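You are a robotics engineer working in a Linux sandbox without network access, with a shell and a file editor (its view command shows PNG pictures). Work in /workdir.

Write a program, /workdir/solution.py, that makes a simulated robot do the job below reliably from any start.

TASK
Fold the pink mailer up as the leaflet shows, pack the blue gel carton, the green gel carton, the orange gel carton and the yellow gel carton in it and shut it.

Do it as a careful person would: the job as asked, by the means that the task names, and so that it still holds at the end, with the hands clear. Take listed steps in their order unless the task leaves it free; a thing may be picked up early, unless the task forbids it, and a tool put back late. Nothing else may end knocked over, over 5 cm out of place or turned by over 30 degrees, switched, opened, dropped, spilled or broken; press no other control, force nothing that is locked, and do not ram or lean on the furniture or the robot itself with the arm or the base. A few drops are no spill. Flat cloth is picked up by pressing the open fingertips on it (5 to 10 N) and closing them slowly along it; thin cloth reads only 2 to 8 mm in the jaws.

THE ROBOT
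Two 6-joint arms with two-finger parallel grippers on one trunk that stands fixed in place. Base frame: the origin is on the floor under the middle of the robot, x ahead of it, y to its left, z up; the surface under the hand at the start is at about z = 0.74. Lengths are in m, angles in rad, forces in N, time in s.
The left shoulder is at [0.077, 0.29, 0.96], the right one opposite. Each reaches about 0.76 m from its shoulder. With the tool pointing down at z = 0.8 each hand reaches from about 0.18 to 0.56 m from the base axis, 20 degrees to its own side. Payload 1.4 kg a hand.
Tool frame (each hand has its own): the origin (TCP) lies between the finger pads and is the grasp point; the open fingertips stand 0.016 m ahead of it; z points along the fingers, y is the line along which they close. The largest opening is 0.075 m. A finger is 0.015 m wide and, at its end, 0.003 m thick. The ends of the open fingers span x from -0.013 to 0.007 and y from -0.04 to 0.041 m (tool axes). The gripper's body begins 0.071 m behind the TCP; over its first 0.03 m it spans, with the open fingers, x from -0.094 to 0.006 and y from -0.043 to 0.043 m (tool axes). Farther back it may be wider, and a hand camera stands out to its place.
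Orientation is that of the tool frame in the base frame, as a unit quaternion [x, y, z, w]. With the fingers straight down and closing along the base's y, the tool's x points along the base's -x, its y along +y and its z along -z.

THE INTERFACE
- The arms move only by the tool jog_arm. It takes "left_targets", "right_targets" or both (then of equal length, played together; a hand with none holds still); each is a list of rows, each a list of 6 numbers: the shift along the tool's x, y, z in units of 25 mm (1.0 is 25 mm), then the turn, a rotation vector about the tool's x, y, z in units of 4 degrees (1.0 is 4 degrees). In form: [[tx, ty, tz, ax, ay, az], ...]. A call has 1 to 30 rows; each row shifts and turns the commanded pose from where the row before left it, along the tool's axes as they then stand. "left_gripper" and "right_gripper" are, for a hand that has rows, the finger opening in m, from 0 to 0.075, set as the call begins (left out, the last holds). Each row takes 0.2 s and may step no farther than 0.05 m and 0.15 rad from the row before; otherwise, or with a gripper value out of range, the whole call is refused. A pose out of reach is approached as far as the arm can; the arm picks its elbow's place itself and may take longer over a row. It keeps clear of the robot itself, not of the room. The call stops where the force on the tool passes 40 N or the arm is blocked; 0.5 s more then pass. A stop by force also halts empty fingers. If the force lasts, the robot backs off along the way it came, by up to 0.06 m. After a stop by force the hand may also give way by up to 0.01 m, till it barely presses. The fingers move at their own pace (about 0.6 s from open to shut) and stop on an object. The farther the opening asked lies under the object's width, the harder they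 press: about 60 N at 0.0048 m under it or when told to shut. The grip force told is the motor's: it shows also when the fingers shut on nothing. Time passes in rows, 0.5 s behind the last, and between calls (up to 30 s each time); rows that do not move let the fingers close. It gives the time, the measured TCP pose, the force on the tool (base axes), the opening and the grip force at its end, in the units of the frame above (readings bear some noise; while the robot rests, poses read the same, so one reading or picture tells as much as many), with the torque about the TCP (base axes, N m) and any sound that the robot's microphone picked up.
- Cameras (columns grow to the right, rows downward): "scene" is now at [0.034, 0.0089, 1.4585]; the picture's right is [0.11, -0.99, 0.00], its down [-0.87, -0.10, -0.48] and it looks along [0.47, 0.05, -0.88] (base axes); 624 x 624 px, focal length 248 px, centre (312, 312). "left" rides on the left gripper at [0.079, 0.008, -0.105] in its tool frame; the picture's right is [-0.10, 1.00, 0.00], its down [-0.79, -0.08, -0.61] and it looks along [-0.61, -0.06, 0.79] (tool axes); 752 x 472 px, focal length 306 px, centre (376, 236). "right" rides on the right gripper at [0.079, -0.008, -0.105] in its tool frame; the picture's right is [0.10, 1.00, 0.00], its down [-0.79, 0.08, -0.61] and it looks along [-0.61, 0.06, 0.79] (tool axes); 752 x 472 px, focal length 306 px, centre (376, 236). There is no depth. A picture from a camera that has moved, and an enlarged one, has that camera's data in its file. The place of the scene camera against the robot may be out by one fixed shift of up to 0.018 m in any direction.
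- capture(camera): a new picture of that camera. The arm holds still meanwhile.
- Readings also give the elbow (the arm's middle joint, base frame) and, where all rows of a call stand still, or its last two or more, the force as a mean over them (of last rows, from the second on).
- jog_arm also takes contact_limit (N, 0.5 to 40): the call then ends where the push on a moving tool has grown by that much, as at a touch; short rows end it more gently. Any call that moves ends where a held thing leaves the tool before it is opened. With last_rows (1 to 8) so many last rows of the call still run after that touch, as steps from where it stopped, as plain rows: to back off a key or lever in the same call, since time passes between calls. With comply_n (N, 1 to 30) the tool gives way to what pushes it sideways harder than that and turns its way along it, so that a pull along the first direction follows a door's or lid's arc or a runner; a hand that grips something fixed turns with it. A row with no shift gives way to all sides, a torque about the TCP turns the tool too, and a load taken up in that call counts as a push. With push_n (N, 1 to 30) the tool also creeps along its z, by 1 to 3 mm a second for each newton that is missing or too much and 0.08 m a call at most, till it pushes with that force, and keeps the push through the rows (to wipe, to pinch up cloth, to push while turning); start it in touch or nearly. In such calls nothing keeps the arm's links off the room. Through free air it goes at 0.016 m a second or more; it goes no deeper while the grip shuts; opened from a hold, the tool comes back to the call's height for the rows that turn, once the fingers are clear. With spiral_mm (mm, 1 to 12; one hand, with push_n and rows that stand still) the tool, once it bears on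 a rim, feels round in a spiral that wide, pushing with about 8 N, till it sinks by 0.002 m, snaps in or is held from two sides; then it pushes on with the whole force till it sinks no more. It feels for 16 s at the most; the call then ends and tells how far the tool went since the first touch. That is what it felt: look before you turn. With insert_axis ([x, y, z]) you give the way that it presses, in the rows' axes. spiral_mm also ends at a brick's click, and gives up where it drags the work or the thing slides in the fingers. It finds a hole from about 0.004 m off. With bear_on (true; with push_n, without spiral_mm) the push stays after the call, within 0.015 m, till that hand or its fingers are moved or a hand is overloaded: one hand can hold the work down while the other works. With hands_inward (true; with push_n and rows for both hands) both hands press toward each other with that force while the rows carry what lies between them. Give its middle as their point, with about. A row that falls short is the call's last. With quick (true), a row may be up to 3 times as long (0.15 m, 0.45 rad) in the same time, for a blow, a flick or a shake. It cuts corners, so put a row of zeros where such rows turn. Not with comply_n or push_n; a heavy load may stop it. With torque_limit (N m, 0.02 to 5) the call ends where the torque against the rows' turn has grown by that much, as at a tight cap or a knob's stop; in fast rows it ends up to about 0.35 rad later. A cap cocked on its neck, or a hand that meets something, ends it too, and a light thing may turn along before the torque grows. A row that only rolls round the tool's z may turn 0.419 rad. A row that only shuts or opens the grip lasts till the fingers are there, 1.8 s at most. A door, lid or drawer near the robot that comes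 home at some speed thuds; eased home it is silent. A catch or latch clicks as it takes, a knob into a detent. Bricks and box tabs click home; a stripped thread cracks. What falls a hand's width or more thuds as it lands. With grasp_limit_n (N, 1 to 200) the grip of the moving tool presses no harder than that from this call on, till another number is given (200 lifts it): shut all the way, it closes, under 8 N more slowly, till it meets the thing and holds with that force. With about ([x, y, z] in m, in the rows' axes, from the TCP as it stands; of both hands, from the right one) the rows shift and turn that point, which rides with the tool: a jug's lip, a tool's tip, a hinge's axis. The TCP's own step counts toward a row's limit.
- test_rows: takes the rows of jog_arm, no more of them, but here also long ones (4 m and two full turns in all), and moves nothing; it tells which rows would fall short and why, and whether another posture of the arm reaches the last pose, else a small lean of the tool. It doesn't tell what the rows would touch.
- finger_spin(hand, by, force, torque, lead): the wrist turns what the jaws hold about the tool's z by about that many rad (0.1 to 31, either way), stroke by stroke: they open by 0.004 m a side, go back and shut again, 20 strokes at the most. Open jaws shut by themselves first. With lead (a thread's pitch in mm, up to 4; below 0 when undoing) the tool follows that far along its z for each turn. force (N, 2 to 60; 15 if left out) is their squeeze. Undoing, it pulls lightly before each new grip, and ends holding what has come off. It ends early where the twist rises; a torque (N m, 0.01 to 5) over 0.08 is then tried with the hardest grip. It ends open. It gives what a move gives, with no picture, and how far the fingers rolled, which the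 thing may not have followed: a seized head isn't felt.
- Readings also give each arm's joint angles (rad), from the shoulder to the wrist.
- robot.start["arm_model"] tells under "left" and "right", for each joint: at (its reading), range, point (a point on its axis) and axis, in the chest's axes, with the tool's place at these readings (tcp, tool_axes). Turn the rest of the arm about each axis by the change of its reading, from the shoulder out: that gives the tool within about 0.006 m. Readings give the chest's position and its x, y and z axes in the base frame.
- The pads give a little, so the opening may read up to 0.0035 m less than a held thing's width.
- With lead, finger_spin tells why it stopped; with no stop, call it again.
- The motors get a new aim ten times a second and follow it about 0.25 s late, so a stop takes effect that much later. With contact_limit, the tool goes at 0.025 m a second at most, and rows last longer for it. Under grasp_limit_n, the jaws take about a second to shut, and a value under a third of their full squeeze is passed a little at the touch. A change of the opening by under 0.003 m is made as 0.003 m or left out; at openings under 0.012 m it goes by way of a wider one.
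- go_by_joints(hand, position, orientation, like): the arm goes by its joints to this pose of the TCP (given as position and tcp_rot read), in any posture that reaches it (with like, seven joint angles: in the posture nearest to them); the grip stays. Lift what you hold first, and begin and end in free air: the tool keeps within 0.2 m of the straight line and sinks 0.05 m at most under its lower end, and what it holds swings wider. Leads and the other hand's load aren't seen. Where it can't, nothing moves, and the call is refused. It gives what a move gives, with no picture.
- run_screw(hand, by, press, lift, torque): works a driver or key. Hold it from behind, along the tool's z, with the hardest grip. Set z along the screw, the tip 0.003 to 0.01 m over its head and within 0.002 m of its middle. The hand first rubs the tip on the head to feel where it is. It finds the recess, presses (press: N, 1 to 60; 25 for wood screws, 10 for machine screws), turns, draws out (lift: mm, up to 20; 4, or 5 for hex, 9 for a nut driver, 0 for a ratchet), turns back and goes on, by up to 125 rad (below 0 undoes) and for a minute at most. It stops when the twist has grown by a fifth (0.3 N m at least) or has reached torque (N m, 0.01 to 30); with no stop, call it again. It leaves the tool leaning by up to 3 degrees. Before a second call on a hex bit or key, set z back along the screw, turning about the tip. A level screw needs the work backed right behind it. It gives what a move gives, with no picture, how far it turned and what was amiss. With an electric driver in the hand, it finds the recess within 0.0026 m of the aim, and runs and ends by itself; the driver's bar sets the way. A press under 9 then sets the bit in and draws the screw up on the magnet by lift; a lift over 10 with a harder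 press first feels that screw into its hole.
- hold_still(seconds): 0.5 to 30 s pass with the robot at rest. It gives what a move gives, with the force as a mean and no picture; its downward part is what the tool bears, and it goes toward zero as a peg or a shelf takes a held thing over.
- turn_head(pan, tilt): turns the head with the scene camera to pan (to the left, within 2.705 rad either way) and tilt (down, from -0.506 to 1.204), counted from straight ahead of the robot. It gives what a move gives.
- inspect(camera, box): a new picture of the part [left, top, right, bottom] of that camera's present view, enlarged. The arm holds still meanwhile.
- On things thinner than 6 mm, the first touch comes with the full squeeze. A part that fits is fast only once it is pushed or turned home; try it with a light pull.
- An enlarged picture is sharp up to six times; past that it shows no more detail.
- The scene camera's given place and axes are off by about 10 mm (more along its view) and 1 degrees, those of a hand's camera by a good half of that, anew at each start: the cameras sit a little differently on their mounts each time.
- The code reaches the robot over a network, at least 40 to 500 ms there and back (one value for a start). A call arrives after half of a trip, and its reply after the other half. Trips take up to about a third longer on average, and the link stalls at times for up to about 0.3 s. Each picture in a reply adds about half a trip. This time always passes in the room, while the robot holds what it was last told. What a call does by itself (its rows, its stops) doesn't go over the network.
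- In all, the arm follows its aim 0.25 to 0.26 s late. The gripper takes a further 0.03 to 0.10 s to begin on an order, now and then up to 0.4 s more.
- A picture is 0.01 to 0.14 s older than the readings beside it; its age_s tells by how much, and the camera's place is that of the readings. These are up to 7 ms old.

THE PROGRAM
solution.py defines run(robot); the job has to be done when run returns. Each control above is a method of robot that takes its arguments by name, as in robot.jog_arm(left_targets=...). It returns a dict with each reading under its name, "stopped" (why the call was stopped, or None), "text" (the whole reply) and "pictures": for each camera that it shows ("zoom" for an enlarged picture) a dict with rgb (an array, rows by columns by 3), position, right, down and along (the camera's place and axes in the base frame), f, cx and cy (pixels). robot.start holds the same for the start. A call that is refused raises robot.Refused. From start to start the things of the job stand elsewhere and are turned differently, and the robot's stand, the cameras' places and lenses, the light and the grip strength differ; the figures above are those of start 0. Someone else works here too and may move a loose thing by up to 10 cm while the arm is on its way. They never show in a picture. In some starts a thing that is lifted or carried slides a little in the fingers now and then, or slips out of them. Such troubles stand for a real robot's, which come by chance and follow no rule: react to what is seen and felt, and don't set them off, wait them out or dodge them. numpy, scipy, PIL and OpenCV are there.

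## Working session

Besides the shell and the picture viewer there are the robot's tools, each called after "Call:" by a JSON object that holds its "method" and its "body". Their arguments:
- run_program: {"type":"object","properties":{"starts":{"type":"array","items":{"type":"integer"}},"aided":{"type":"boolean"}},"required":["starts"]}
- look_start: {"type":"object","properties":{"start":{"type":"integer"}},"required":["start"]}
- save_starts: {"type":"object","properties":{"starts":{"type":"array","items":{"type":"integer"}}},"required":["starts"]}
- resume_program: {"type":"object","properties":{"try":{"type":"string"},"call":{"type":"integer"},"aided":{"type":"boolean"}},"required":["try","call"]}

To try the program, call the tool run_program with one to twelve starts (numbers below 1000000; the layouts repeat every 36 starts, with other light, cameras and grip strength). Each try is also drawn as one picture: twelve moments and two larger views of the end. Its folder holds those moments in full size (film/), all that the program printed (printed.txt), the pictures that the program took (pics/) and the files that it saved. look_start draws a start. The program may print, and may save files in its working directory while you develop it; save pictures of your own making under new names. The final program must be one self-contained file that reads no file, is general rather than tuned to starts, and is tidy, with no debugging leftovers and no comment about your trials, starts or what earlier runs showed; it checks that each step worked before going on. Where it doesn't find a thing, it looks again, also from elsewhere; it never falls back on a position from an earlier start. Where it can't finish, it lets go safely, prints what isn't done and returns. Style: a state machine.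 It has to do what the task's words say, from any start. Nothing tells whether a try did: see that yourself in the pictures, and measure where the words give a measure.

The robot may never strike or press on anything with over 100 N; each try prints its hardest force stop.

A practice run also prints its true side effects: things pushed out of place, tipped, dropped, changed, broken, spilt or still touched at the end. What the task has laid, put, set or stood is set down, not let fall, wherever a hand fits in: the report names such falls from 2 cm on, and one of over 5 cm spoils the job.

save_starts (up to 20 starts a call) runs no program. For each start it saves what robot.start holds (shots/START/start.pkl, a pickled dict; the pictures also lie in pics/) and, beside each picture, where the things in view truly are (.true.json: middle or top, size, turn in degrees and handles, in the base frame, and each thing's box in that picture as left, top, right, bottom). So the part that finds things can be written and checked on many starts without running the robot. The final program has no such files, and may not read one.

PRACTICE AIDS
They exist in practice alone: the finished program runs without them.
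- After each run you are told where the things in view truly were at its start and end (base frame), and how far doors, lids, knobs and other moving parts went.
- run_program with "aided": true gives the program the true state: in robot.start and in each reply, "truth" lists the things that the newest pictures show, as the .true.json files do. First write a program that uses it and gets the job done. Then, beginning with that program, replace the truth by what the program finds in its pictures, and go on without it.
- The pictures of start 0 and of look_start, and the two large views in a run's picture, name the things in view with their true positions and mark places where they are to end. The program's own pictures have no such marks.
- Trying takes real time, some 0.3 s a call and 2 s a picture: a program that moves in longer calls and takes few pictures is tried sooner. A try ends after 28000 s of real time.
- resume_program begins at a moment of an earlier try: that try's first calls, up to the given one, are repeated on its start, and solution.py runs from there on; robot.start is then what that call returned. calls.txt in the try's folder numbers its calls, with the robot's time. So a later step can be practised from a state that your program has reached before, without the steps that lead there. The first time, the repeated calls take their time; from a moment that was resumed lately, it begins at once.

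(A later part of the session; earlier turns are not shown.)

```bash
cd /workdir && cat dev/n.sh && ls runs | tail -12 && cat src/70_job.py
```

```text
#!/bin/bash
# short view of a run's notes: n.sh RUN [START] [WIDTH]
for f in /workdir/runs/$1_start${2:-*}/notes.txt; do echo "--- $(basename $(dirname $f))"; grep -E '^(##|!!|   STOP|   SOUND)' $f | sed -E 's/ fit \[.*//; s/^## //; s/\((middle)\) //; s/left /L/; s/right /R/; s/ moved [0-4]( |$)/ /; s/ d0\.(0.|1[0-4])//' | cut -c1-${3:-150} | uniq; done
079_start33
079_start6
080_start36
080_start37
080_start38
080_start39
080_start40
080_start41
080_start45
080_start48
080_start53
080_start56
# ---------------------------------------------------------------- the job

MOST_TRIES, MOST_REPEATS, MOST_TROUBLES, MOST_DRAGS = 5, 8, 25, 7
HEAD_PANS = [0.0, 0.2, -0.2, 0.5, -0.5]
SQUEEZE_SHARES = [1.0, 0.75, 1.2, 0.6, 0.9]


class Job:
    """The state machine. Each state does a piece of the job, looks at what came of it and gives the next state."""

    def __init__(self, robot):
        self.robot, self.body = robot, Body(robot)
        self.eyes, self.hands, self.calibration = Eyes(self.body), Hands(self.body), Calibration(self.body.arms)
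        self.tries, self.drags, self.seated, self.packed = Counter(), 0, set(), []
        self.hands.mailer, self.wary, self.mapped, self.upset = Mailer.lying(400, 0, 0), True, False, False
        self.folds, self.changing, self.earlier = self.mailer.angles, {}, defaultdict(list)

    @property
    def mailer(self):
        return self.hands.mailer

    @property
    def table(self):
        return self.hands.table

    @property
    def degrees(self):
        return {name: angle / DEG for name, angle in self.mailer.angles.items()}

    def run(self):
        state, troubles = self.look_round, Counter()
        while state:
            try:
                self.recover()
                state = state()
            except (Trouble, self.robot.Refused) as trouble:
                troubles[str(trouble)] += 1
                print(f'Trouble in {state.__name__}: {trouble}')
                self.upset = True
                if isinstance(trouble, Impasse) or troubles[str(trouble)] > MOST_REPEATS or sum(troubles.values()) > MOST_TROUBLES:
                    return self.give_up(state)
        print('Done: the mailer is folded, packed and shut.')

    # ---- the states

    def look_round(self):
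        """Find the flat mailer and the cartons, and map the table."""
        self.count('look round')
        for arm in self.body.arms:
            self.body.anchor(arm, arm.reading)
            self.hands.go(arm, np.r_[arm.aim[0], PARKED[1:]])
            self.hands.park(arm)
        self.eyes.aim_head(HEAD_PANS[self.tries['look round'] - 1])
        self.hands.mailer = search_mailer(self.eyes.wide(), self.mailer, np.arange(0, 360, 4) * DEG)
        self.fit_scene_camera(self.eyes.close(corners_of(self.mailer), 45), 1.0)
        self.eyes.wood['scene'] = wood_colour([self.eyes.last.seen_from(*self.eyes.camera)], self.mailer)
        self.map_table()
        return self.calibrate

    def calibrate(self):
        """Let each hand's camera see the flat mailer, first where it lies and then where the work is to begin."""
        self.count('calibrate')
        first, shots = not self.calibration.guesses, []
        for arm in self.body.arms:
            arm.opening = 0.0
            scene = Scene(self.mailer, self.table, self.body.other(arm).balls())
            for q in survey_postures(scene, arm, self.mailer.point('base', EDGE_POINT[EDGE_IS_CUT][::2]), 5 if first else 8):
                self.hands.go(arm, q, 40.0)
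                shots.append(self.eyes.hand(arm))
            self.hands.park(arm)
        view = self.eyes.close(corners_of(self.mailer), 45)
        self.check_unmoved(view)
        aims = [arm.as_read(arm.aim) for arm in self.body.arms]
        self.hands.mailer = self.calibration.add(self.mailer, shots)
        for arm, aim in zip(self.body.arms, aims):
            arm.aim = arm.true(aim)
            self.eyes.wood[arm.name] = wood_colour((shot.view() for shot in shots if shot.arm is arm), self.mailer)
        self.fit_scene_camera(view, 1e-3)
        self.map_table()
        self.note_calibration()  #DBG
        if first:
            return self.bring_in
        return self.fold_walls if self.calibration.good_shots() >= 6 else self.calibrate

    def bring_in(self):
        """Slide the flat mailer to where its front wall can be folded."""
        flat, raised = self.mailer.angles, {**self.mailer.angles, **Step('pry front').outcome()}
        pry, fold = Step('pry front').choices(flat), Step('fold front').choices(raised)

        def cost_at(mailer):
            cost = plan_cost(best_plans(pry, mailer, self.table))
            return cost if cost > POOR_PLAN else max(cost, plan_cost(best_plans(fold, mailer.folded(raised), self.table)))

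        remote = pose_distance(pose_of(self.mailer), HOME) > 220 and not self.drags
        return self.bring_in if self.improve_place(cost_at, cost_at(self.mailer) + remote, GOOD_PLAN) else self.calibrate

    def fold_walls(self):
        return self.fold_walls if self.fold(wall_steps(self.degrees, self.tries, self.hands.tipped)) else self.fold_sides

    def fold_sides(self):
        return self.fold_sides if self.fold(side_steps(self.degrees, self.tries, self.seated)) else self.fold_lid

    def fold_lid(self):
        return self.fold_lid if self.fold(lid_steps(self.degrees, self.tries)) else self.pack

    def pack(self):
        """Pack one more carton, or bring one within reach."""
        self.find_cartons()
        if not self.table.cartons:
            return self.close

        def cost_at(mailer):
            return packing_cost(mailer, self.table, len(self.packed))

        if self.improve_place(cost_at, cost_at(self.mailer), 0.5, 30):
            return self.pack
        for last in (False, False, True):
            kind, colour, plan = carton_plan(self.mailer, self.table, len(self.packed))
            self.note_plan(f'{kind} {colour}', [plan])  #DBG
            if self.carton_lies_still(self.hands.approach(plan), colour) or last:
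                break
            self.hands.clear()
        self.count(f'{kind} the {colour} carton')
        self.check_unmoved()
        self.move_carton(kind, colour, plan)
        self.drags = 0
        self.look()
        return self.pack

    def close(self):
        """Shut the lid, and see that it stays shut."""
        slope = 180 - self.degrees['back'] - self.degrees['lid']
        if slope < 5:
            self.body.wait(10)
            self.look()
            return None if 180 - self.degrees['back'] - self.degrees['lid'] < 5 else self.close
        self.fold([Step('shut' if slope < 16 else 'close')])
        return self.close

    # ---- acting

    def count(self, act):
        self.tries[act] += 1
        if self.tries[act] > MOST_TRIES:
            raise Impasse(f'{act} did not work')

    def fold(self, steps):
        """Do one of some steps, or slide the mailer to where one can be done; tells whether there was any."""
        if not steps:
            return False
        options = {step: step.choices(self.mailer.angles) for step in steps}
        for step in steps:
            for work, _ in options[step]:
                work.shun(self.earlier[step])
        step, plans = min(((step, best_plans(options[step], self.mailer, self.table)) for step in steps), key=lambda each: plan_cost(each[1]))

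        def cost_at(mailer):
            return plan_cost(best_plans([choice for each in steps[:2] for choice in options[each]], mailer, self.table))

        if not self.improve_place(cost_at, plan_cost(plans), GOOD_PLAN * len(plans or [1])):
            if not plans:
                raise Impasse(f'no way to {step}')
            self.note_plan(step, plans)  #DBG
            self.hands.approach(plans[-1])
            self.check_unmoved()
            self.count(step)
            self.drags, self.changing = 0, step.outcome()
            self.earlier[step].append(plans[0])
            if self.hands.work(self.action(step), *plans):
                self.seated.add(step.side)
            self.look()
        return True

    def action(self, step):
        hands = self.hands
        if step.kind.startswith('pry'):
            return lambda plan: hands.pry(plan, SQUEEZE_SHARES[self.tries[step] - 1])
        if step.kind == 'curl side':
            return lambda plan: hands.overfold(plan, 35)
        return {'fold front': hands.overfold, 'raise back': hands.overfold, 'fold back': hands.overfold,
                'fold tuck': hands.overfold, 'roll first side': hands.roll, 'roll side': hands.roll, 'seat side': hands.roll,
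                'press base': hands.press, 'close': hands.close}.get(step.kind, hands.stroke)

    def move_carton(self, kind, colour, plan):
        """Draw a carton along or carry it, and note where it should then be."""
        cartons = self.table.cartons
        self.table.cartons = {other: snug(block) for other, block in cartons.items() if other != colour}
        try:
            if kind == 'rake':
                self.hands.rake(plan)
            else:
                self.hands.carry(plan, self.unmoved)
            if kind == 'pack':
                self.packed.append(colour)
                del cartons[colour]
            else:
                cartons[colour] = plan.track.facts['goal']
        finally:
            self.table.cartons = cartons

    def improve_place(self, cost_at, cost, good, most=80):
        """Slide the mailer toward a better place unless it lies well enough; tells whether it was moved."""
        if cost <= good * (1 + self.drags / 2) or self.drags >= MOST_DRAGS:
            return False
        route = Route(self.mailer, self.table, not self.packed)
        cell, least = route.find_place(cost_at, most)
        if not least < cost - 0.15:
            return False
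        self.drags += 1
        plan, end = route.drag(cell)
        self.note_plan('drag to %s' % (pose_of(end) / (1, 1, DEG) + (0, 0, 90)).round(), [plan])  #DBG
        self.hands.approach(plan)
        self.check_unmoved()
        self.hands.drag(plan, end)
        self.look()
        return True

    def recover(self):
        if self.upset:
            self.hands.let_go()
            if self.mapped:
                self.look()
            self.upset = False

    def give_up(self, state):
        with contextlib.suppress(Trouble, self.robot.Refused):
            self.hands.let_go()
            self.hands.clear()
        loose = [colour for colour in COLOURS if colour not in self.packed]
        print(f"Not done: stopped in {state.__name__}; the mailer is not shut; cartons not packed: {', '.join(loose) or 'none'}.")

    # ---- looking

    def fit_scene_camera(self, view, loose):
        self.hands.mailer, view, _, (good, bad) = fit_camera(self.mailer, view, (15, DEG), FAR_REACHES, loose)
        if good < 3 * bad or good < 100:
            raise Trouble('the flat mailer was not found')
        self.eyes.camera = view.place, view.axes

    def map_table(self):
        self.find_cartons()
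        self.table.tray = tray_under(self.table.cartons.values())
        self.table.survey(self.eyes.last, self.eyes.wood['scene'], self.mailer)
        self.mapped = True

    def look(self):
        """Take the hands away and see how the mailer is now."""
        self.hands.clear()
        self.hands.mailer, self.hands.tipped = self.follow()
        self.folds, self.changing = self.mailer.angles, {}

    def follow(self):
        """The mailer as the scene camera shows it, and whether it is tipped; where it isn't as thought, it is searched for."""
        expected, readings = self.mailer.folded({**self.folds, **self.changing}), []
        fixed = [name for side in self.seated for name in (*ear_names(side), *flap_names(side))]
        for reach in (0, 48, 180):
            guess = search_mailer(self.eyes.wide(), expected, np.arange(-reach, reach + 1, 4) * DEG) if reach else expected
            view = self.eyes.close([corners_of(guess), corners_of(guess.folded(self.folds))], 35)
            readings.append(read_mailer(view, np.r_[guess.place[:2], guess.heading], self.folds, guess.angles, fixed))
            mailer, tipped, doubt = min(readings, key=lambda reading: reading[2])
            self.trust = doubt  #DBG
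            if doubt < (0.25 if reach < 180 else 0.45):
                return mailer, tipped
        raise Trouble('the mailer cannot be made out')

    def unmoved(self, view=None):
        good, bad = agreement(self.hands.shape, view or self.eyes.close(corners_of(self.hands.shape), 30))
        self.note_check(good, bad)  #DBG
        wary, self.wary = self.wary, bad < 1.5 * good + 15
        return self.wary or not wary

    def check_unmoved(self, view=None):
        if not self.unmoved(view):
            raise Trouble('the mailer has been moved')

    def carton_lies_still(self, arm, colour):
        """See from nearby whether a carton lies where it was thought to; if it doesn't, find where it is."""
        known, found = self.table.cartons[colour], self.carton_in(self.eyes.hand(arm).view(), arm.name, colour)
        self.note_carton(known, found, colour)  #DBG
        if not found:
            self.hands.clear()
            self.find_cartons(colour)
            return False
        along, across, _ = abs((found.middle - known.middle) @ known.axes)
        if along < 12 and across < 5 and abs(np.sin(found.heading - known.heading)) < 0.17:
            return True
        self.table.cartons[colour] = found
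        return False

    def find_cartons(self, doubted=None):
        """See which cartons are packed and where the others lie. One that the lid hides stays where it was last seen."""
        wide, spots, seen = self.eyes.wide(), {}, {}
        for colour in COLOURS:
            pixels = colour_patch(wide, self.eyes.wood['scene'], colour)
            if pixels is not None and len(pixels):
                spots[colour] = wide.on_level(wide.place + wide.rays(np.median(pixels, axis=0)), TABLE + 30)
        while spots:
            first = next(iter(spots.values()))
            group = [colour for colour, spot in spots.items() if np.linalg.norm(spot - first) < 260]
            view = self.eyes.close([spots.pop(colour) for colour in group], 75)
            seen.update({colour: self.carton_in(view, 'scene', colour) for colour in group})
        cartons = {**{colour: packed_carton(self.mailer, place) for place, colour in enumerate(self.packed)}, **self.table.cartons}
        for colour in COLOURS:
            known, found = cartons.get(colour), seen.get(colour)
            hidden = known and colour != doubted and visible_share(wide, self.mailer, known) < 0.55
            if not hidden or found and np.linalg.norm(found.middle - known.middle) > 45:
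                cartons[colour] = found or self.search_carton(colour, known)
        self.packed = []
        for place in range(len(COLOURS)):
            here = [colour for colour, carton in cartons.items() if lies_at(self.mailer, carton, place)]
            if not here:
                break
            self.packed.append(here[0])
            del cartons[here[0]]
        self.table.cartons = cartons

    def search_carton(self, colour, known):
        """Look with the hands' cameras round the place where a carton was last seen."""
        self.count('finding the cartons')
        for arm in sorted(self.body.arms, key=lambda arm: -arm.side * known.middle[1]) if known else ():
            scene, found = Scene(self.mailer, self.table, self.body.other(arm).balls()), None
            for q in survey_postures(scene, arm, known.middle + np.pad(90 * COMPASS, ((0, 0), (0, 1))), 4):
                if not found:
                    self.hands.go(arm, q, 40.0)
                    found = self.carton_in(self.eyes.hand(arm).view(), arm.name, colour)
            self.hands.park(arm)
            if found:
                return found
        raise Trouble(f'the {colour} carton is not in sight')

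    def carton_in(self, view, camera, colour):
        """A carton in a view, on the level of whatever it lies on; or None."""
        level, wood = TABLE + TRAY[2], self.eyes.wood.get(camera, self.eyes.wood['scene'])
        for _ in range(2):
            carton, tried = find_carton(view, wood, colour, level, self.mailer), level
            if carton and self.table.tray and self.table.tray.room(np.r_[carton.middle[:2], TABLE, 0]) > 1:
                level = TABLE + BOARD * (self.mailer.distance('base', np.r_[carton.middle[:2], TABLE][None])[0] < 5)
            if level == tried:
                break
        return carton


def packed_carton(mailer, place):
    return Block(mailer.point('base', (CARTON_PLACES[place][0], 0, (BOARD + CARTON[2]) / 2)), CARTON, mailer.heading + np.pi / 2)


def lies_at(mailer, carton, place):
    u, v, _ = (carton.middle - mailer.place) @ mailer.axes
    return abs(u - 1.05 * CARTON_PLACES[place][0]) < 17 and abs(v) < 28 and abs(np.cos(carton.heading - mailer.heading)) < 0.3


def run(robot):
    Job(robot).run()
```

```bash
cd /workdir && cat src/58_planner.py
```

```text
# ---------------------------------------------------------------- choosing plans, and places for the mailer
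# A pose of the mailer is x, y and its heading; the last counts as the arc that a point of the lid goes.

POSE_SCALE = np.array([1.0, 1.0, 150.0])
POSE_STEP = np.array([20.0, 20.0, 10 * DEG])
POSES = np.array([260.0, -160.0, -130 * DEG]) + POSE_STEP * np.moveaxis(np.indices((14, 28, 15)), 0, -1)
HOME = np.array([390.0, 60.0, -90 * DEG])
GOOD_PLAN, POOR_PLAN = 0.3, 0.9
TOW_SCALE = np.array([1.0, 1.0, 450.0])
TOW_SPOTS = [('base', 0, 45), ('base', 0, -20), ('front', 0, -98), ('lid', 0, 170), ('tuck', 0, 285)] + [
    (part if part == 'base' else f'{name} {part}', side * u, v) for side, name in SIDES.items() for part, u, v in (
        ('base', 55, 10), ('outer', 140, 0), ('inner', 208, 0), ('front ear', 135, -95), ('back ear', 135, 95), ('wing', 122, 205))]
AREAS = np.array([cv2.contourArea(panel.outline[:, :2].astype('f4')) for panel in PANELS.values()])


def pose_of(mailer):
    return np.array([*mailer.place[:2], (mailer.heading + 1.5 * np.pi) % (2 * np.pi) - 1.5 * np.pi])


def pose_distance(a, b):
    return np.linalg.norm((a - b) * POSE_SCALE, axis=-1)


def plan_cost(plans):
    return sum(plan.cost for plan in plans) if plans else np.inf


def best_plans(options, mailer, table):
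    """The cheapest plans, for the working arm and any holding one, among some choices; None if none can be done."""
    best = None
    for work, hold in options:
        for side in SIDES:
            plans = solve_pair(work, hold, mailer, side, table) if hold else (work.solve(mailer, side, table),)
            if plans and plans[0] and plan_cost(plans) < plan_cost(best):
                best = plans
    return best


def mailer_room(mailer, table, poses):
    """How far the card would be from other things, and its base from dropping off the table, in some poses."""
    origins, axes = frames_of(at_origin({**mailer.angles, 'back': mailer.angles['back'] * (mailer.angles['back'] > TIPPING)}))
    edge = (origins[EDGE_PANEL] + apply(axes[EDGE_PANEL], EDGE_POINT))[EDGE_IS_CUT][::3]
    points = np.vstack([CUBE[::2] * (75, 25, 0), edge]) @ np.swapaxes(about(2, poses[..., 2]), -1, -2) + poses[..., None, :] * (1, 1, 0)
    balls = np.concatenate([points, np.zeros(points.shape[:-1] + (1,))], -1).astype('f4')
    room = np.minimum(table.room(balls[..., 4:, :]), SHELF_BRUSHED.room(balls[..., 4:, :]))
    return np.minimum(room.min(-1), table.support(points[..., :4, :]).min(-1))


def towed(mailer, name, spot, shift):
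    """The poses that the mailer goes through while a spot of a panel is drawn along a line.

    It trails like a cart, the less so, the wider the panel is that the finger presses on the table.
    """
    middles = np.array([mailer.point(each, panel.middle)[:2] @ (1, 1j) for each, panel in PANELS.items()])
    radii, centre = np.array([panel.radius for panel in PANELS.values()]), np.average(middles, weights=AREAS)
    spread = np.average(abs(middles - centre) ** 2 + radii ** 2 / 3, weights=AREAS) + 6 * PANELS[name].radius ** 2
    spot, step, angles = spot[:2] @ (1, 1j), shift @ (1, 1j) / 8, [0.0]
    for _ in range(8):
        lever = (spot - centre) * np.exp(1j * angles[-1])
        angles.append(angles[-1] + (lever.conjugate() * step).imag / (abs(lever) ** 2 + spread))
    places = spot + step * np.arange(9) + (mailer.place[:2] @ (1, 1j) - spot) * np.exp(1j * np.array(angles))
    return np.c_[places.real, places.imag, pose_of(mailer)[2] + angles]


class Route:
    """The ways by which the mailer can be slid to other poses."""

    STEPS = np.moveaxis(np.indices((3, 3, 3)), 0, -1).reshape(-1, 3)

    def __init__(self, mailer, table, empty):
        self.mailer, self.table, self.start, self.empty = mailer, table, pose_of(mailer), empty
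        self.pinches = mailer.angles['front'] > STANDING
        self.grip = pinch_drag(mailer.angles) if self.pinches else press_drag(mailer.angles, UP * (TABLE + BOARD))
        self.room, self.least = mailer_room(mailer, table, POSES), min(mailer_room(mailer, table, self.start) - 1, 4)
        toll = 1 + np.maximum(15 - self.room, 0) ** 2 / 20 + 1e3 * (self.room < self.least - 8)
        away = pose_distance(POSES, self.start)
        self.length = self.direct = np.where(away < away.min() + 15, away * toll, np.inf)
        strides = pose_distance(POSE_STEP * (self.STEPS - 1), 0)[:, None, None, None] * toll
        for _ in range(45):
            padded = np.pad(self.length, 1, constant_values=np.inf)
            tries = np.array([padded[tuple(map(slice, step, step + toll.shape))] for step in self.STEPS]) + strides
            self.length = tries.min(0)
        tries[13] = np.inf
        self.back = self.STEPS[tries.argmin(0)] - 1

    def goals(self):
        """The cells that can be reached, those near the usual place of work first."""
        cells = np.argwhere((self.room > 8) & (self.length < 3000))
        remoteness = (pose_distance(POSES, HOME) + 0.2 * self.length + 4 * np.maximum(20 - self.room, 0))[tuple(cells.T)]
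        order = np.argsort(remoteness)
        return list(zip(map(tuple, cells[order]), remoteness[order]))

    def poses_to(self, cell):
        corners = [POSES[cell]]
        while self.length[cell] < self.direct[cell]:
            cell = tuple(cell + self.back[cell])
            corners.append(POSES[cell])
        poses = [self.start]
        while corners:
            for index, corner in enumerate(corners):
                line = np.linspace(poses[-1], corner, 2 + int(pose_distance(poses[-1], corner) / 12))[1:]
                if index == len(corners) - 1 or mailer_room(self.mailer, self.table, line).min() >= self.least:
                    break
            poses, corners = poses + list(line), corners[:index]
        return [Mailer.lying(*pose, self.mailer.angles) for pose in poses]

    def slide(self, mailers, grip):
        """A plan to keep a grip on the mailer through some poses, or None."""
        above, at, held = grip
        track = Track([above, at] + [held] * len(mailers) + [at, above])
        plans = single_plan([track], mailers[:1] * 2 + mailers + mailers[-1:] * 2, self.table)
        return plans[0] if plan_cost(plans) < POOR_PLAN else None

    def tow(self, goal):
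        """A plan to draw the mailer by a pressed spot as near to a pose as can be, and where it then lies; or None."""
        mailer, options = self.mailer, []
        for name, u, v in TOW_SPOTS:
            spot = mailer.point(name, (u, v, BOARD / 2))
            if abs(corners_of(mailer)[NAMES.index(name), :, 2] - TABLE).max() < 4:
                fit = least_squares(lambda shift: (towed(mailer, name, spot, shift)[-1] - goal) * TOW_SCALE, (0, 0), bounds=(-170, 170))
                poses = towed(mailer, name, spot, fit.x)
                if mailer_room(mailer, self.table, poses).min() >= self.least - 2:
                    options.append((np.linalg.norm(fit.fun) + 0.1 * np.linalg.norm(fit.x), spot, fit.x, poses[-1]))
        for left, spot, shift, end in sorted(options, key=lambda option: option[0]):
            if left < 0.75 * np.linalg.norm((goal - self.start) * TOW_SCALE):
                line = [Mailer.lying(*(self.start + (*part, 0)), mailer.angles) for part in np.linspace(0 * shift, shift, 6)]
                plan = self.slide(line, press_drag(mailer.angles, (spot - mailer.place * (1, 1, 0)) @ mailer.axes))
                if plan:
                    return plan, Mailer.lying(*end, mailer.angles)
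        return None

    def drag(self, cell):
        """A plan to slide the mailer toward a cell as far as one arm can in one go, and where it then lies."""
        mailers = self.poses_to(cell)
        counts = np.unique(np.ceil(np.linspace(0, len(mailers), 7)[1:]).astype(int).clip(2))[::-1]
        for count in counts if self.pinches else ():
            plan = self.slide(mailers[:count], self.grip)
            if plan:
                return plan, mailers[count - 1]
        for count in counts if self.empty else ():
            found = self.tow(pose_of(mailers[count - 1]))
            if found:
                return found
        raise Trouble('no way to slide the mailer')

    def passable(self, cell):
        """Whether some hand can grip the mailer all the way to a cell; a flat one has only to be in reach at the end."""
        mailers = self.poses_to(cell)[:0:-1]
        return all(self.slide([mailer], self.grip) for mailer in (mailers if self.pinches else mailers[:1]))

    def find_place(self, cost_at, most=80):
        """The cell in which the mailer lies best by some measure of cost, and that cost."""
        best, tried = (np.inf, None, np.inf), {}
        for coarse in (True, False):
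            for cell, remoteness in self.goals():
                if remoteness / 500 + 0.1 > best[0] or len(tried) > most + 25 * (not coarse):
                    break
                near = [cost for other, cost in tried.items() if pose_distance(POSES[other], POSES[cell]) < 45]
                if cell not in tried and (not near if coarse else min(near, default=np.inf) < best[2] + 0.2):
                    tried[cell] = cost_at(Mailer.lying(*POSES[cell], self.mailer.angles))
                    if tried[cell] + remoteness / 500 < best[0] and self.passable(cell):
                        best = tried[cell] + remoteness / 500, cell, tried[cell]
        return best[1:]


def snug(block):
    """A carton as it counts when the fingers work beside it."""
    return Block(block.middle, CARTON - (0, 5, 3), block.heading)


def handy_spots(mailer, table, carton):
    """Ways to lay a carton on the free table near the mailer, the shortest moves first."""
    x, y, heading = combinations(np.arange(300, 621, 40.0), np.arange(-320, 441, 40.0), np.arange(-90, 90, 30) * DEG)
    middles = np.c_[x, y, np.full(len(x), TABLE + CARTON[2] / 2)]
    balls = placed(CARTON_BALLS, middles, about(2, heading))
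    good = np.flatnonzero((table.room(balls).min(1) > 25) & (table.support(balls).min(1) > 30)
                          & (np.min([mailer.distance(name, middles) for name in PANELS], axis=0) > 85))
    order = np.argsort(np.linalg.norm(middles[good] - carton.middle, axis=1) + 2 * abs(x[good] - 380) + 60 * abs(heading[good]))
    return [Block(middles[k], CARTON, heading[k]) for k in good[order]]


def single_plan(tracks, mailer, table):
    return best_plans([(track, None) for track in tracks], mailer, table)


def pick_cost(mailer, table, carton):
    return plan_cost(single_plan([Track(carton_stations(mailer, carton, FETCH_GRIPS)[0])], mailer, table))


def packing_cost(mailer, table, place):
    """How ill the mailer lies for packing the cartons that are left."""
    bare = table.holding({})
    costs = [plan_cost(single_plan([pack_track(mailer, carton, place)], mailer, bare)) for carton in table.cartons.values()]
    costs = [cost if cost < GOOD_PLAN else min(cost, pick_cost(mailer, bare, carton) + 0.25, 2.0)
             for cost, carton in zip(costs, table.cartons.values())]
    return (np.mean(costs) + max(costs)) / 2 + 2 * (abs(pose_of(mailer) - HOME) > (70, 150, 25 * DEG)).any()


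def fetches(mailer, table, carton, place):
    """Plans to lay a carton where it can be packed from; or, if there is none, where it is at least easier to take."""
    def fetch(spot):
        return single_plan([fetch_track(mailer, carton, spot, end) for end in (0, np.pi)], mailer, table)

    cost, possible = pick_cost(mailer, table, carton), False
    spots = handy_spots(mailer, table, carton) if cost < np.inf else []
    handy = (spot for spot in spots[:150] if plan_cost(single_plan([pack_track(mailer, spot, place)], mailer, table)) < GOOD_PLAN)
    for plans in filter(None, map(fetch, islice(handy, 12))):
        possible = True
        yield plans
    spots = sorted(spots, key=lambda spot: np.linalg.norm(spot.middle - carton.middle))[:150] if not possible else []
    yield from filter(None, map(fetch, islice((spot for spot in spots if pick_cost(mailer, table, spot) < cost - 0.08), 30)))


def raking(mailer, table, colour, carton):
    """How to draw a carton toward the robot without taking it: what that and then taking it would cost, the kind, the colour and a plan."""
    track = rake_track(mailer, carton, np.sign(((HOME[0], 0, 0) - carton.middle) @ carton.axes[:, 1]))
    goal = track.facts['goal']
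    plans = single_plan([track], mailer, table) if table.room(placed(CARTON_BALLS, goal.middle + UP * 15, goal.axes)).min() > -9 else None
    return plan_cost(plans) + min(pick_cost(mailer, table, goal), 2.0), 'rake', colour, plans


def carton_plan(mailer, table, place):
    """What to do next for a place in the mailer: pack a carton, or fetch or rake one nearer. Gives that, its colour and a plan."""
    cartons = sorted(table.cartons.items(), key=lambda item: min(np.linalg.norm(item[1].middle - arm_base(side)) for side in SIDES))
    beside = {colour: table.holding({other: snug(block) for other, block in cartons if other != colour}) for colour, _ in cartons}
    found = [('pack', colour, single_plan([pack_track(mailer, carton, place)], mailer, beside[colour])) for colour, carton in cartons]

    def least():
        return min(plan_cost(plans) for *_, plans in found)

    for colour, carton in cartons:
        for plans in fetches(mailer, beside[colour], carton, place) if least() > GOOD_PLAN else ():
            found.append(('fetch', colour, plans))
            if least() < GOOD_PLAN:
                break
    if least() > 1.5 * POOR_PLAN:
        found.append(min((raking(mailer, beside[colour], colour, carton) for colour, carton in cartons), key=lambda each: each[0])[1:])
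    kind, colour, plans = min(found, key=lambda each: plan_cost(each[2]) + 0.15 * (each[0] != 'pack'))
    if not plans:
        raise Trouble('no carton can be reached')
    return kind, colour, plans[0]
```

```bash
cd /workdir && for s in 37 53; do cat runs/080_start$s/calls.txt | cut -c1-160; ls runs/080_start$s runs/080_start$s/pics; done; dev/n.sh 080 41 170
```

```text
1 0.8 s go_by_joints
2 2.2 s jog_arm
3 5.8 s jog_arm
4 6.6 s go_by_joints
5 7.4 s go_by_joints
6 9.0 s jog_arm
7 12.8 s jog_arm
8 13.7 s go_by_joints
9 14.9 s turn_head
10 16.5 s hold_still
11 16.6 s capture
12 17.0 s inspect
13 17.2 s capture
14 17.4 s inspect
runs/080_start37:
calls.txt
film
film.png
meta.pkl
notes.txt
pics
printed.txt
solution.py

runs/080_start37/pics:
000_left.json
000_left.png
000_right.json
000_right.png
000_scene.json
000_scene.png
013_scene.json
013_scene.png
014_zoom.json
014_zoom.png
015_scene.json
015_scene.png
016_zoom.json
016_zoom.png
1 0.8 s go_by_joints
2 2.8 s jog_arm
3 7.0 s jog_arm
4 7.8 s go_by_joints
5 8.6 s go_by_joints
6 10.3 s jog_arm
7 14.2 s jog_arm
8 14.9 s go_by_joints
9 16.1 s turn_head
10 17.7 s hold_still
11 17.8 s capture
12 18.2 s inspect
13 18.4 s capture
14 18.6 s inspect
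runs/080_start53:
calls.txt
film
film.png
meta.pkl
notes.txt
pics
printed.txt
solution.py

runs/080_start53/pics:
000_left.json
000_left.png
000_right.json
000_right.png
000_scene.json
000_scene.png
013_scene.json
013_scene.png
014_zoom.json
014_zoom.png
015_scene.json
015_scene.png
016_zoom.json
016_zoom.png
--- 080_start41
c72 drag to [273. -11.  43.] L 0.0 ->  | (285,16,44) moved 29
c99 drag to [366. 122.  21.] L 0.0 ->  | (329,105,19) moved 41
c124 drag to [359. 121.  20.] L 0.0 ->  | (358,117,20) moved 5
c207 pry front L 0.3 -> F=4 | (356,117,20)
c230 pry front L 0.5 -> F=25 | (356,116,20)
c250 fold front L 0.0 -> F=82 | (362,115,20) moved 6
c273 pry ear (Lback ear) L 0.2 -> LBE=24 | (362,114,20)
!! Trouble in fold_walls: the fingers missed the card
c301 raise back (Lback ear) LR 0.5 -> B=0 LBE=10 | (363,113,20)
c324 pry ear (Lback ear) L 0.4 -> LBE=32 | (362,114,19)
c355 raise back (Lback ear) LR 0.5 -> B=26 LBE=32 | (360,107,22) moved 7 TIPPED pos [-7. -3.]
!!    pressing.allow_for(shapes[1:])
```

```bash
cd /workdir && dev/n.sh 080 38 150; dev/n.sh 080 39 150
```

```text
--- 080_start38
c76 drag to [361.  16.  20.] L 0.1 ->  | (356,-6,20) moved 23
c95 drag to [360.  20.  20.] L 0.0 ->  | (359,13,20) moved 7
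c178 pry front L 0.5 -> F=0 | (362,16,21) moved 5
c199 drag to [264.  18.   1.] R 0.0 ->  | (288,19,2) moved 24
c220 drag to [354. -70. -13.] R 0.1 ->  | (352,-44,-14) moved 26
c243 pry front R 0.5 -> F=23 | (352,-44,-14)
c268 drag to [362.  38. -20.] R 0.0 ->  | (361,25,-20) moved 13
c288 fold front R 0.0 -> F=82 | (364,27,-20)
c310 pry ear (Lback ear) L 0.2 -> LBE=-0 | (364,27,-20)
c330 drag to [360.  80. -10.] L 0.0 ->  | (362,80,-11)
c355 pry ear (Rback ear) L 0.2 -> RBE=24 | (363,81,-11)
c385 raise back (Rback ear) RL 0.2 -> B=37 RBE=20 | (362,81,-11)
c403 fold back (Rback ear) R 0.1 -> B=79 RBE=-4 | (379,85,-18) moved 17
c426 pry side (Linner) L 0.2 -> Li=21 | (379,84,-19)
c447 drag to [400.  60.   0.] L 0.0 -> tuck=3 Lw=3 | (403,60,-1)
c471 pry side (Rinner) R 0.2 -> Ri=17 | (404,60,-1)
c512 fold ear (Rfront ear) RL 0.0 -> F=75 RFE=86 | (403,60,-1)
c554 fold ear (Lfront ear) LR 0.0 -> LFE=92 | (404,60,-1)
c599 fold ear (Rback ear) RL 0.0 -> B=70 RBE=90 | (404,60,-1)
c618 drag to [360.  60.  10.] L 0.0 ->  | (363,59,10)
c664 fold ear (Lback ear) LR 0.1 -> LBE=92 | (363,59,10)
c714 lift side (right) RL 0.0 -> Ro=50 Ri=24 | (363,60,10)
c733 curl side (right) R 0.0 -> Ro=43 Rt=80 Ri=98 | (361,62,9)
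c753 drag to [400.  60. -10.] L 0.0 -> Rt=45 Ri=16 Lw=0 | (401,56,-11)
   SOUND click, click
c818 roll first side (right) RL 0.1 -> F=89 B=89 lid=-0 tuck=-0 Ro=90 Rt=81 Ri=99 | (400,57,-10)
c869 lift side (left) LR 0.1 -> Lo=50 Li=24 | (400,56,-11)
c888 curl side (left) L 0.0 -> Lo=41 Lt=46 Li=20 | (395,55,-12) moved 6 ERR Li=9
   STOP stopped in row 2 (Rhand): the force on the tool passed its limit at 40 N (the readings are from after the stop); the commanded pose is now the
!! Trouble in fold_sides: the arm was stopped: stopped in row 2 (Rhand): the force on the tool passed its limit at 40 N (the readings are from after t
c942 roll side (left) LR 0.1 -> F=88 B=89 Lo=90 Lt=81 Li=99 | (397,56,-12)
   SOUND click, click
c989 seat side (left) LR 0.1 -> F=89 B=90 Lo=90 Lt=81 Li=99 | (397,56,-12)
c1010 drag to [400.  60.   0.] L 0.0 ->  | (402,59,-1)
c1045 fold tuck RL 0.0 -> lid=-17 tuck=71 | (402,59,-1)
c1090 fold wing (Rwing) RL 0.0 -> Rw=91 | (402,59,-1)
c1135 fold wing (Lwing) LR 0.1 -> tuck=66 Lw=92 | (402,59,-0)
c1164 pack blue R 0.0 ->  | (402,59,-1)
c1195 pack green R 0.0 ->  | (402,59,-0)
c1231 pack orange R 0.0 ->  | (402,58,-0)
!! Trouble in pack: the mailer has been moved
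   STOP stopped in row 4 (Lhand): the force on the tool changed by as much as was asked; the commanded pose now lies on the row's line, as far along a
c1269 pack orange L 0.0 ->  | (413,52,4) moved 12
c1319 pack yellow R 0.0 ->  | (413,52,4)
!! Trouble in pack: the mailer has been moved
c1363 pack orange L 0.0 ->  | (397,56,1) moved 16
c1386 drag to [440.  60.  10.] L 0.0 -> tuck=63 | (441,58,9)
!! Trouble in pack: the carton is not in the fingers
   STOP stopped in row 12 (Lhand): the held thing left the tool; the commanded pose is now the measured one
c1427 pack yellow L 0.1 -> lid=-14 tuck=54 Lw=76 | (549,40,-40) moved 109 pos [-1.  7.]
c1452 drag to [360.  60. -10.] L 0.0 -> tuck=60 Lw=73 | (363,60,-11)
!! Trouble in pack: no carton can be reached
c1452 (look) ->  | (363,60,-11)
!! Trouble in pack: no carton can be reached
c1452 (look) ->  | (363,60,-11)
!! Trouble in pack: no carton can be reached
c1452 (look) ->  | (362,60,-11)
!! Trouble in pack: no carton can be reached
c1452 (look) ->  | (362,60,-11)
c1491 drag to [380.  60.   0.] L 0.0 ->  | (382,60,-1)
c1514 drag to [420.  60.  10.] L 0.0 -> tuck=62 | (420,59,9)
!! Trouble in pack: no carton can be reached
c1525 fetch yellow L 0.2 ->  | (420,59,9)
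!! Trouble in pack: no carton can be reached
c1536 fetch yellow L 0.1 ->  | (420,59,9)
!! Trouble in pack: no carton can be reached
c1547 fetch yellow L 0.1 ->  | (420,59,9)
!! Trouble in pack: no carton can be reached
c1558 fetch yellow L 0.1 ->  | (420,59,9)
!! Trouble in pack: no carton can be reached
!! Not done: stopped in pack; the mailer is not shut; cartons not packed: yellow.
--- 080_start39
c141 pry front L 0.4 -> F=20 | (377,111,14)
c161 fold front L 0.0 -> F=82 | (382,111,14) moved 5
c184 pry ear (Lback ear) L 0.2 -> LBE=24 | (382,111,13)
c216 raise back (Lback ear) LR 0.3 -> B=37 LBE=20 | (381,111,14)
c235 fold back (Lback ear) L 0.1 -> B=80 LBE=3 | (377,111,12)
   STOP stopped in row 5 (Rhand): the held thing Lthe tool; the commanded pose is now the measured one
c259 pry side (Rinner) R 0.2 -> Ri=19 | (377,111,12)
c278 drag to [400.  60.  10.] L 0.0 -> B=76 | (402,61,10)
   STOP stopped in row 5 (Lhand): the held thing left the tool; the commanded pose is now the measured one
c302 pry side (Linner) L 0.1 -> Li=19 | (402,61,10)
c347 fold ear (Rfront ear) RL 0.0 -> RFE=89 | (402,61,10)
c391 fold ear (Lfront ear) LR 0.0 -> LFE=89 | (402,61,10)
c435 fold ear (Rback ear) RL 0.0 -> B=71 RBE=90 | (402,61,10)
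c476 fold ear (Lback ear) LR 0.0 -> Rw=3 LBE=91 | (402,61,10)
c521 lift side (right) RL 0.0 -> Ro=50 Ri=26 | (402,62,10)
c540 curl side (right) R 0.0 -> tuck=0 Ro=42 Rt=45 Ri=17 | (399,60,11)
c561 drag to [400.  60. -10.] L 0.0 -> Rw=0 | (400,60,-10)
   STOP stopped in row 2 (Rhand): the held thing Lthe tool; the commanded pose is now the measured one
   SOUND click, click
c714 roll first side (right) RL 0.2 -> F=91 B=88 Ro=90 Rt=81 Ri=99 LBE=80 | (410,55,-12) moved 11
c757 fold ear (Lback ear) LR 0.4 -> LBE=90 | (410,55,-12)
c809 lift side (left) LR 0.1 -> F=87 Lo=49 Li=25 | (411,55,-12)
c828 curl side (left) L 0.0 -> Lo=40 Lt=46 Li=21 | (408,54,-14)
   SOUND click, click
c889 roll side (left) LR 0.0 -> F=89 B=89 Lo=90 Lt=81 Li=99 | (408,55,-14)
c910 drag to [400.  60.   0.] L 0.0 ->  | (401,60,-0)
c944 fold tuck RL 0.0 -> lid=-17 tuck=70 | (401,60,-0)
c989 fold wing (Rwing) RL 0.0 -> Rw=90 | (402,60,-0)
c1036 fold wing (Lwing) LR 0.0 -> Lw=89 | (402,60,-0)
c1065 pack blue R 0.0 ->  | (402,61,-0)
c1097 pack green R 0.0 ->  | (402,61,-0)
c1125 pack orange R 0.0 ->  | (402,61,-0)
c1167 pack yellow R 0.1 ->  | (402,61,-0)
!! Trouble in pack: no carton can be reached
c1183 fetch orange R 0.1 ->  | (402,61,-0)
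!! Trouble in pack: no carton can be reached
c1206 fetch orange L 0.2 ->  | (402,61,-0)
!! Trouble in pack: the mailer has been moved
   STOP stopped in row 5 (Lhand): the force on the tool changed by as much as was asked; the commanded pose now lies on the row's line, as far along a
c1252 pack orange L 0.0 ->  | (430,57,1) moved 28
!! Trouble in pack: the mailer has been moved
c1297 pack orange L 0.0 ->  | (421,60,-3) moved 10
!! Trouble in pack: finding the cartons did not work
!! Not done: stopped in pack; the mailer is not shut; cartons not packed: orange, yellow.
```

```bash
cd /workdir && cat src/60_hands.py
```

```text
# ---------------------------------------------------------------- carrying out the tracks

PARKED = np.array([1.2, -0.1, 1.9, 1.3, 0.0, 0.0])


class Hands:
    """Takes the arms along their plans."""

    def __init__(self, body):
        self.body, self.mailer, self.tipped, self.table, self.busy = body, None, False, Table(), []

    @property
    def shape(self):
        return self.mailer.tipped() if self.tipped else self.mailer

    def arm(self, plan):
        return self.body.arms[plan.side < 0]

    def go(self, arm, q, room=32.0):
        scene = Scene(self.shape, self.table, self.body.other(arm).balls())
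        self.body.move(arm, timed(find_path(scene, arm.side, arm.opening, arm.aim, q, room), scene, arm.side, arm.opening))

    def park(self, arm):
        parked = PARKED * (arm.side, 1, 1, 1, 1, 1)
        if abs(arm.aim - parked).max() > 0.05:
            self.go(arm, parked)
            self.body.anchor(arm, arm.command)

    def slide(self, arm, corners, step=8.0, **options):
        """Take the fingertips along straight lines from where they are through some postures."""
        self.body.move(arm, straight([arm.aim, *corners], arm.side, step)[0], **options)

    def stay(self, arm, rows, force=None, spot=TIP, **options):
        self.body.move(arm, [arm.aim] * rows, force, spot, **options)

    def draw_back(self, arm, distance):
        tcp, axes = tool_pose(arm.aim, arm.side)
        q = joints_for(tcp - distance * axes[:, 2], axes, arm.side)
        q = [q for q in (q, joints_for(tcp + distance * UP, axes, arm.side)) if joint_room(q) > 0]
        self.slide(arm, q[:1] or [arm.aim - (0, distance / 400, 0, 0, 0, 0)])

    def approach(self, plan):
        """Bring an arm to the first station of its plan."""
        arm = self.arm(plan)
        if arm not in self.busy:
            self.busy.append(arm)
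            arm.opening = plan.track.stations[0].gap
            self.go(arm, plan.q[0])
        return arm

    def reach(self, plan):
        """Bring an arm to the second station of its plan."""
        arm = self.approach(plan)
        self.slide(arm, plan.q[1:2], grasp_limit_n=200)
        self.body.settle(arm)
        return arm

    def pry(self, plan, share):
        """Lift a flat panel by its edge, with some share of the usual squeeze, till it stays off the table."""
        arm, body, facts = self.reach(plan), self.body, plan.track.facts
        panel, width, inner = PANELS[facts['name']], facts['width'], facts['inner'][plan.ways[0]]
        tcp, axes = tool_pose(plan.q[2], arm.side)
        rolls = np.arange(0, facts['top'] + BOARD / width, 1.5 * DEG)
        path = arm.posture(tcp + axes @ (TIP + inner),
                           turn(np.multiply.outer(rolls, self.mailer.way(panel.parent, panel.axis))) @ axes, TIP + inner)
        presses = np.outer(pry_press(facts['squeeze'], rolls), -UP)
        press = presses[0]
        body.move(arm, [plan.q[2]] * 3, press / 4, TIP - 0.3 * inner)
        arm.opening = width - 1
        self.stay(arm, 2, press / 4, TIP - 0.3 * inner)
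        self.stay(arm, 4, np.outer([0.4, 0.7, 1, 1], press), TIP + 0.2 * inner)
        arm.opening = width - 16
        self.stay(arm, 4, press, TIP + 0.2 * inner, grasp_limit_n=share * facts['squeeze'])
        self.stay(arm, 3, press, TIP + np.outer([0.5, 0.8, 1], inner))
        self.note('shut', arm)  #DBG
        for part in np.array_split(np.arange(len(path)), 3):
            if arm.gap > arm.opening + 0.8:
                body.move(arm, path[part], presses[part], TIP + inner)
                press = presses[part[-1]]
                self.note('roll', arm)  #DBG
        if arm.gap > arm.opening + 0.8:
            body.wait(6)
        self.stay(arm, 5, np.outer([0.8, 0.6, 0.4, 0.2, 0.1], press), TIP + inner)
        arm.opening = min(arm.gap + 6, 75.0)
        self.stay(arm, 2)
        self.draw_back(arm, 35.0)
        self.note('off', arm)  #DBG

    def pushes(self, plan, first, last, step=4.0):
        """Postures, forces and their spots for the rows from one station of a plan to another."""
        stations, ways = plan.track.stations[first:last + 1], plan.ways[first:last + 1]
        path, progress = straight(plan.q[np.r_[first:last + 1, last]], plan.side, step, step * 0.6 * DEG)
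        forces = [np.zeros(3) if station.force is None else self.mailer.axes @ station.force for station in stations]
        return path, between(forces, progress), between([s.spot[way] for s, way in zip(stations, ways)], progress)

    def follow(self, plan, first, last, **options):
        self.body.move(self.arm(plan), *self.pushes(plan, first, last), **options)
        self.note('at %d' % last, self.arm(plan))  #DBG

    def steer(self, plan, first, last, rows=5):
        """Follow stations in short moves, and after each make up for what the card has pushed the arm aside."""
        arm, (path, forces, spots) = self.arm(plan), self.pushes(plan, first, last)
        start, end = (plan.track.stations[k].gap for k in (first, last))
        count = min(len(path), max(1 + len(path) // (rows + 1), int(abs(end - start) / 5)))
        for part in np.array_split(np.arange(len(path)), count):
            gap = start + (end - start) * (part.mean() + 1) / len(path)
            arm.opening = 0.0 if gap < 6 else max(gap, 12.5)
            self.body.move(arm, path[part], forces[part], spots[part])
            arm.correct()
        self.note('at %d' % last, arm)  #DBG

    def relax(self, arm):
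        for share in (0.5, 0.0):
            arm.bias = share * arm.bias
            self.stay(arm, 1)

    def pinch(self, arm, q, force=200):
        """Shut the fingers on a panel while going to a posture."""
        arm.opening = 0.0
        self.body.move(arm, np.r_[np.linspace(arm.aim, q, 4)[1:], [q] * 3], grasp_limit_n=force)
        self.note('pinch', arm)  #DBG
        if not 0.3 * BOARD < arm.gap < 3 * BOARD:
            raise Trouble('the fingers missed the card')

    def overfold(self, plan, force=200):
        """Pinch a wall and fold it far over, wait till its crease has given, bring it back and let go."""
        arm, top = self.reach(plan), len(plan.q) - 6
        self.pinch(arm, plan.q[2], force)
        for k in range(2, top, 2):
            self.follow(plan, k, min(k + 2, top))
        self.body.wait(9)
        self.note('held', arm, True)  #DBG
        self.follow(plan, top, top + 4)
        arm.opening = plan.track.stations[-1].gap
        self.stay(arm, 2)
        self.slide(arm, plan.q[-1:])
        self.note('off', arm)  #DBG

    def hold(self, plan):
        """Press the mailer down, and follow the stations that are left with the same force."""
        arm, stations = self.reach(plan), plan.track.stations
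        force, spot = stations[2].force, stations[2].spot[plan.ways[2]]
        self.slide(arm, plan.q[2:3], 4.0)
        self.note('touch', arm)  #DBG
        self.stay(arm, 6, np.outer([0.15, 0.3, 0.5, 0.75, 1, 1], force), spot)
        self.note('hold', arm)  #DBG
        self.tipped = False
        for k in range(3, len(stations) - 1):
            force = force + np.clip(0.2 * arm.lag * (1, 1, 0), -1, 1)
            arm.opening = stations[k].gap
            self.body.move(arm, plan.q[k], force, spot)
            self.note('cinch', arm)  #DBG

    def unhold(self, plan):
        arm, station = self.arm(plan), plan.track.stations[2]
        self.stay(arm, 5, np.outer([0.75, 0.5, 0.3, 0.15, 0], station.force), station.spot[plan.ways[2]])
        self.slide(arm, plan.q[-1:])

    def press(self, plan):
        self.hold(plan)
        self.unhold(plan)

    def work(self, action, plan, holder=None):
        """Carry out a plan, with the other hand holding the mailer if there is a plan for that."""
        if holder:
            self.hold(holder)
        self.mailer = self.mailer.folded(plan.track.stations[0].mailer.angles)
        result = action(plan)
        self.mailer = self.mailer.folded(plan.track.stations[-1].mailer.angles)
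        if holder:
            self.unhold(holder)
        return result

    def stroke(self, plan):
        """Push a panel far over with the fingertips and wait till its crease has given."""
        arm, top = self.reach(plan), len(plan.q) - 5
        for k in range(1, top, 3):
            self.steer(plan, k, min(k + 3, top))
            if np.linalg.norm(arm.lag) > 13:
                raise Trouble('the panel does not give way')
        for _ in range(3):
            self.body.wait(2)
            arm.correct()
            self.stay(arm, 1, *[part[-1] for part in self.pushes(plan, top, top)[1:]])
        self.note('held', arm, True)  #DBG
        self.steer(plan, top, top + 3)
        self.relax(arm)
        self.slide(arm, plan.q[-1:])

    def roll(self, plan):
        """Roll a side flap over the ears, squeeze the double wall flat and work it down till its tabs have clicked."""
        arm, stations, self.body.heard = self.reach(plan), plan.track.stations, ''
        for k in range(1, len(stations) - 5):
            self.steer(plan, k, k + 1)
            if np.linalg.norm(arm.lag) > 18:
                raise Trouble('the side wall is stuck')
        self.relax(arm)
        for squeeze in (9, 12, 7, 14, 10):
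            if not self.clicked():
                self.seat(plan, squeeze)
        arm.opening = stations[-1].gap
        self.stay(arm, 2, grasp_limit_n=200)
        self.slide(arm, plan.q[-2:])
        return self.clicked()

    def clicked(self):
        return self.body.heard.count('click') >= 2

    def squeeze(self, arm, q):
        """Take the open jaws to a posture round a double wall and shut them hard."""
        arm.opening = max(arm.gap + 4, 16.0)
        self.stay(arm, 1, grasp_limit_n=200)
        self.slide(arm, [q])
        self.body.settle(arm, 1.5)
        arm.opening = 0.0
        self.stay(arm, 4)
        self.note('squeezed', arm)  #DBG

    def seat(self, plan, squeeze):
        """Stroke a double wall downward with a light grip.

        Squeezed flat, the tabs stand on the outer lips of their slots. So the tool is canted till the jaws gape a little,
        which lets the foot of the inner wall come away from the ears.
        """
        arm, (deep, top, bottom) = self.arm(plan), plan.q[-5:-2]
        for _ in range(2):
            if arm.gap > 3 * BOARD + 2.5:
                self.squeeze(arm, deep)
        self.squeeze(arm, top)
        flat, lever, press = arm.gap, plan.track.stations[-3].spot[plan.ways[-3]] - TIP, 0.8 * squeeze
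        cant, floor = 0.8, tool_pose(bottom, arm.side)[0][2]
        self.stay(arm, 3, grasp_limit_n=squeeze)
        for q in np.linspace(top, bottom, 13)[1:]:
            if self.clicked() or arm.pose[0][2] < floor:
                break
            self.body.move(arm, [q] * 2, -UP * press, TIP + lever * cant * 1.3 * squeeze / press)
            self.note('seat %.1f %.0f' % (cant, press), arm)  #DBG
            cant = np.clip(cant + 0.25 * (arm.gap < flat + 1.6) - 0.2 * (arm.gap > flat + 2.5), 0, 2.2)
            press = np.clip(press - np.clip(0.8 * arm.lag[2], -3, 3), 4, 24)
        self.stay(arm, 1)

    def close(self, plan):
        """Bring the lid down with its tuck flap bent in, and press it home."""
        arm, home = self.reach(plan), len(plan.q) - 3
        for k in range(1, home):
            self.steer(plan, k, k + 1)
        self.body.wait(10)
        self.note('held', arm, True)  #DBG
        self.steer(plan, home, home + 1)
        self.relax(arm)
        self.slide(arm, plan.q[-1:])

    def drag(self, plan, end):
        """Slide the mailer by pressing on it, or by its front wall; the end is where it then lies."""
        arm, push = self.reach(plan), plan.track.stations[2].force
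        if push is None:
            self.pinch(arm, plan.q[2])
            self.slide(arm, plan.q[3:-2], 6.0)
            self.body.settle(arm)
        else:
            self.slide(arm, plan.q[2:3], 4.0)
            self.stay(arm, 3, np.outer([0.4, 0.8, 1], push))
            path = straight(plan.q[2:-2], arm.side, 6.0)[0]
            for part in np.array_split(path, 1 + len(path) // 7) + [path[-1:]] * 6:
                if (arm.aim == path[-1]).all() and np.linalg.norm(arm.lag[:2]) < 2.5:
                    break
                self.body.move(arm, part, push)
                push = np.r_[np.clip(push + 0.15 * arm.lag, -5, 5)[:2], push[2]]
            self.note('pushed', arm)  #DBG
            self.stay(arm, 3, np.outer([0.6, 0.3, 0], push))
        self.mailer, arm.opening = end, plan.track.stations[-1].gap
        self.stay(arm, 2)
        self.note('dragged', arm)  #DBG
        self.slide(arm, plan.q[-1:])

    def rake(self, plan):
        """Draw a carton sideways."""
        arm = self.reach(plan)
        self.slide(arm, plan.q[2:4], 3.0)
        self.body.settle(arm)
        self.slide(arm, plan.q[4:], 6.0)

    def carry(self, plan, unmoved):
        """Take a carton, bring it to its place and set it down; or back, should the mailer have been moved meanwhile."""
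        arm, stations, facts, way = self.arm(plan), plan.track.stations, plan.track.facts, plan.ways[0]
        load = np.c_[(CARTON_BALLS[:, :3] - facts['spot'][way]) @ facts['grip'][way] + TIP, CARTON_BALLS[:, 3]]
        scene = Scene(self.mailer, self.table, self.body.other(arm).balls(), load)
        path = timed(find_path(scene, arm.side, CARTON[1], plan.q[2], plan.q[3], 22.0), scene, arm.side, CARTON[1])
        self.slide(arm, plan.q[1:2], 5.0)
        self.body.settle(arm)
        arm.opening = 0.0
        self.stay(arm, 10, grasp_limit_n=CARTON_GRIP)
        self.note('grip', arm)  #DBG
        self.check_grip(arm)
        arm.load = load
        self.slide(arm, plan.q[2:3], 6.0)
        self.check_grip(arm)
        self.body.move(arm, path)
        if not unmoved():
            self.body.move(arm, path[::-1])
            self.slide(arm, plan.q[2:0:-1], 6.0)
            raise Trouble('the mailer has been moved')
        self.slide(arm, plan.q[4:5], 6.0)
        self.body.settle(arm)
        self.note('above', arm)  #DBG
        self.check_grip(arm)
        self.slide(arm, plan.q[5:6], 4.0)
        self.stay(arm, 2)
        self.note('down', arm)  #DBG
        arm.load, arm.opening = None, arm.gap + stations[5].gap - CARTON[1]
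        self.stay(arm, 3)
        self.slide(arm, plan.q[6:], 6.0)

    @staticmethod
    def grips(arm):
        return CARTON[1] - 6 < arm.gap < CARTON[1] + 5

    def check_grip(self, arm):
        if not self.grips(arm):
            raise Trouble('the carton is not in the fingers')

    def let_go(self):
        """Set down what a hand holds, take all force off the card and draw the hands back, the last one to work first."""
        while self.busy:
            arm = self.busy.pop()
            load, arm.load, arm.bias, arm.aim = arm.load, None, np.zeros(6), arm.q
            self.stay(arm, 3)
            if load is not None and self.grips(arm):
                tcp, axes = arm.pose
                lower = joints_for(tcp - UP * (placed(load, tcp, axes)[:, 2].min() - TABLE - CARTON[2] / 2), axes, arm.side)
                if joint_room(lower) > 0:
                    with contextlib.suppress(Trouble):
                        self.slide(arm, [lower], 4.0, contact_limit=6)
            arm.opening = min(arm.gap + 10, 75.0)
            self.stay(arm, 3)
            self.draw_back(arm, 40.0)

    def clear(self):
        """Take both hands away from the mailer, beginning with the one that came last."""
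        for arm in self.busy[::-1] + list(self.body.arms):
            self.park(arm)
        self.busy = []
```

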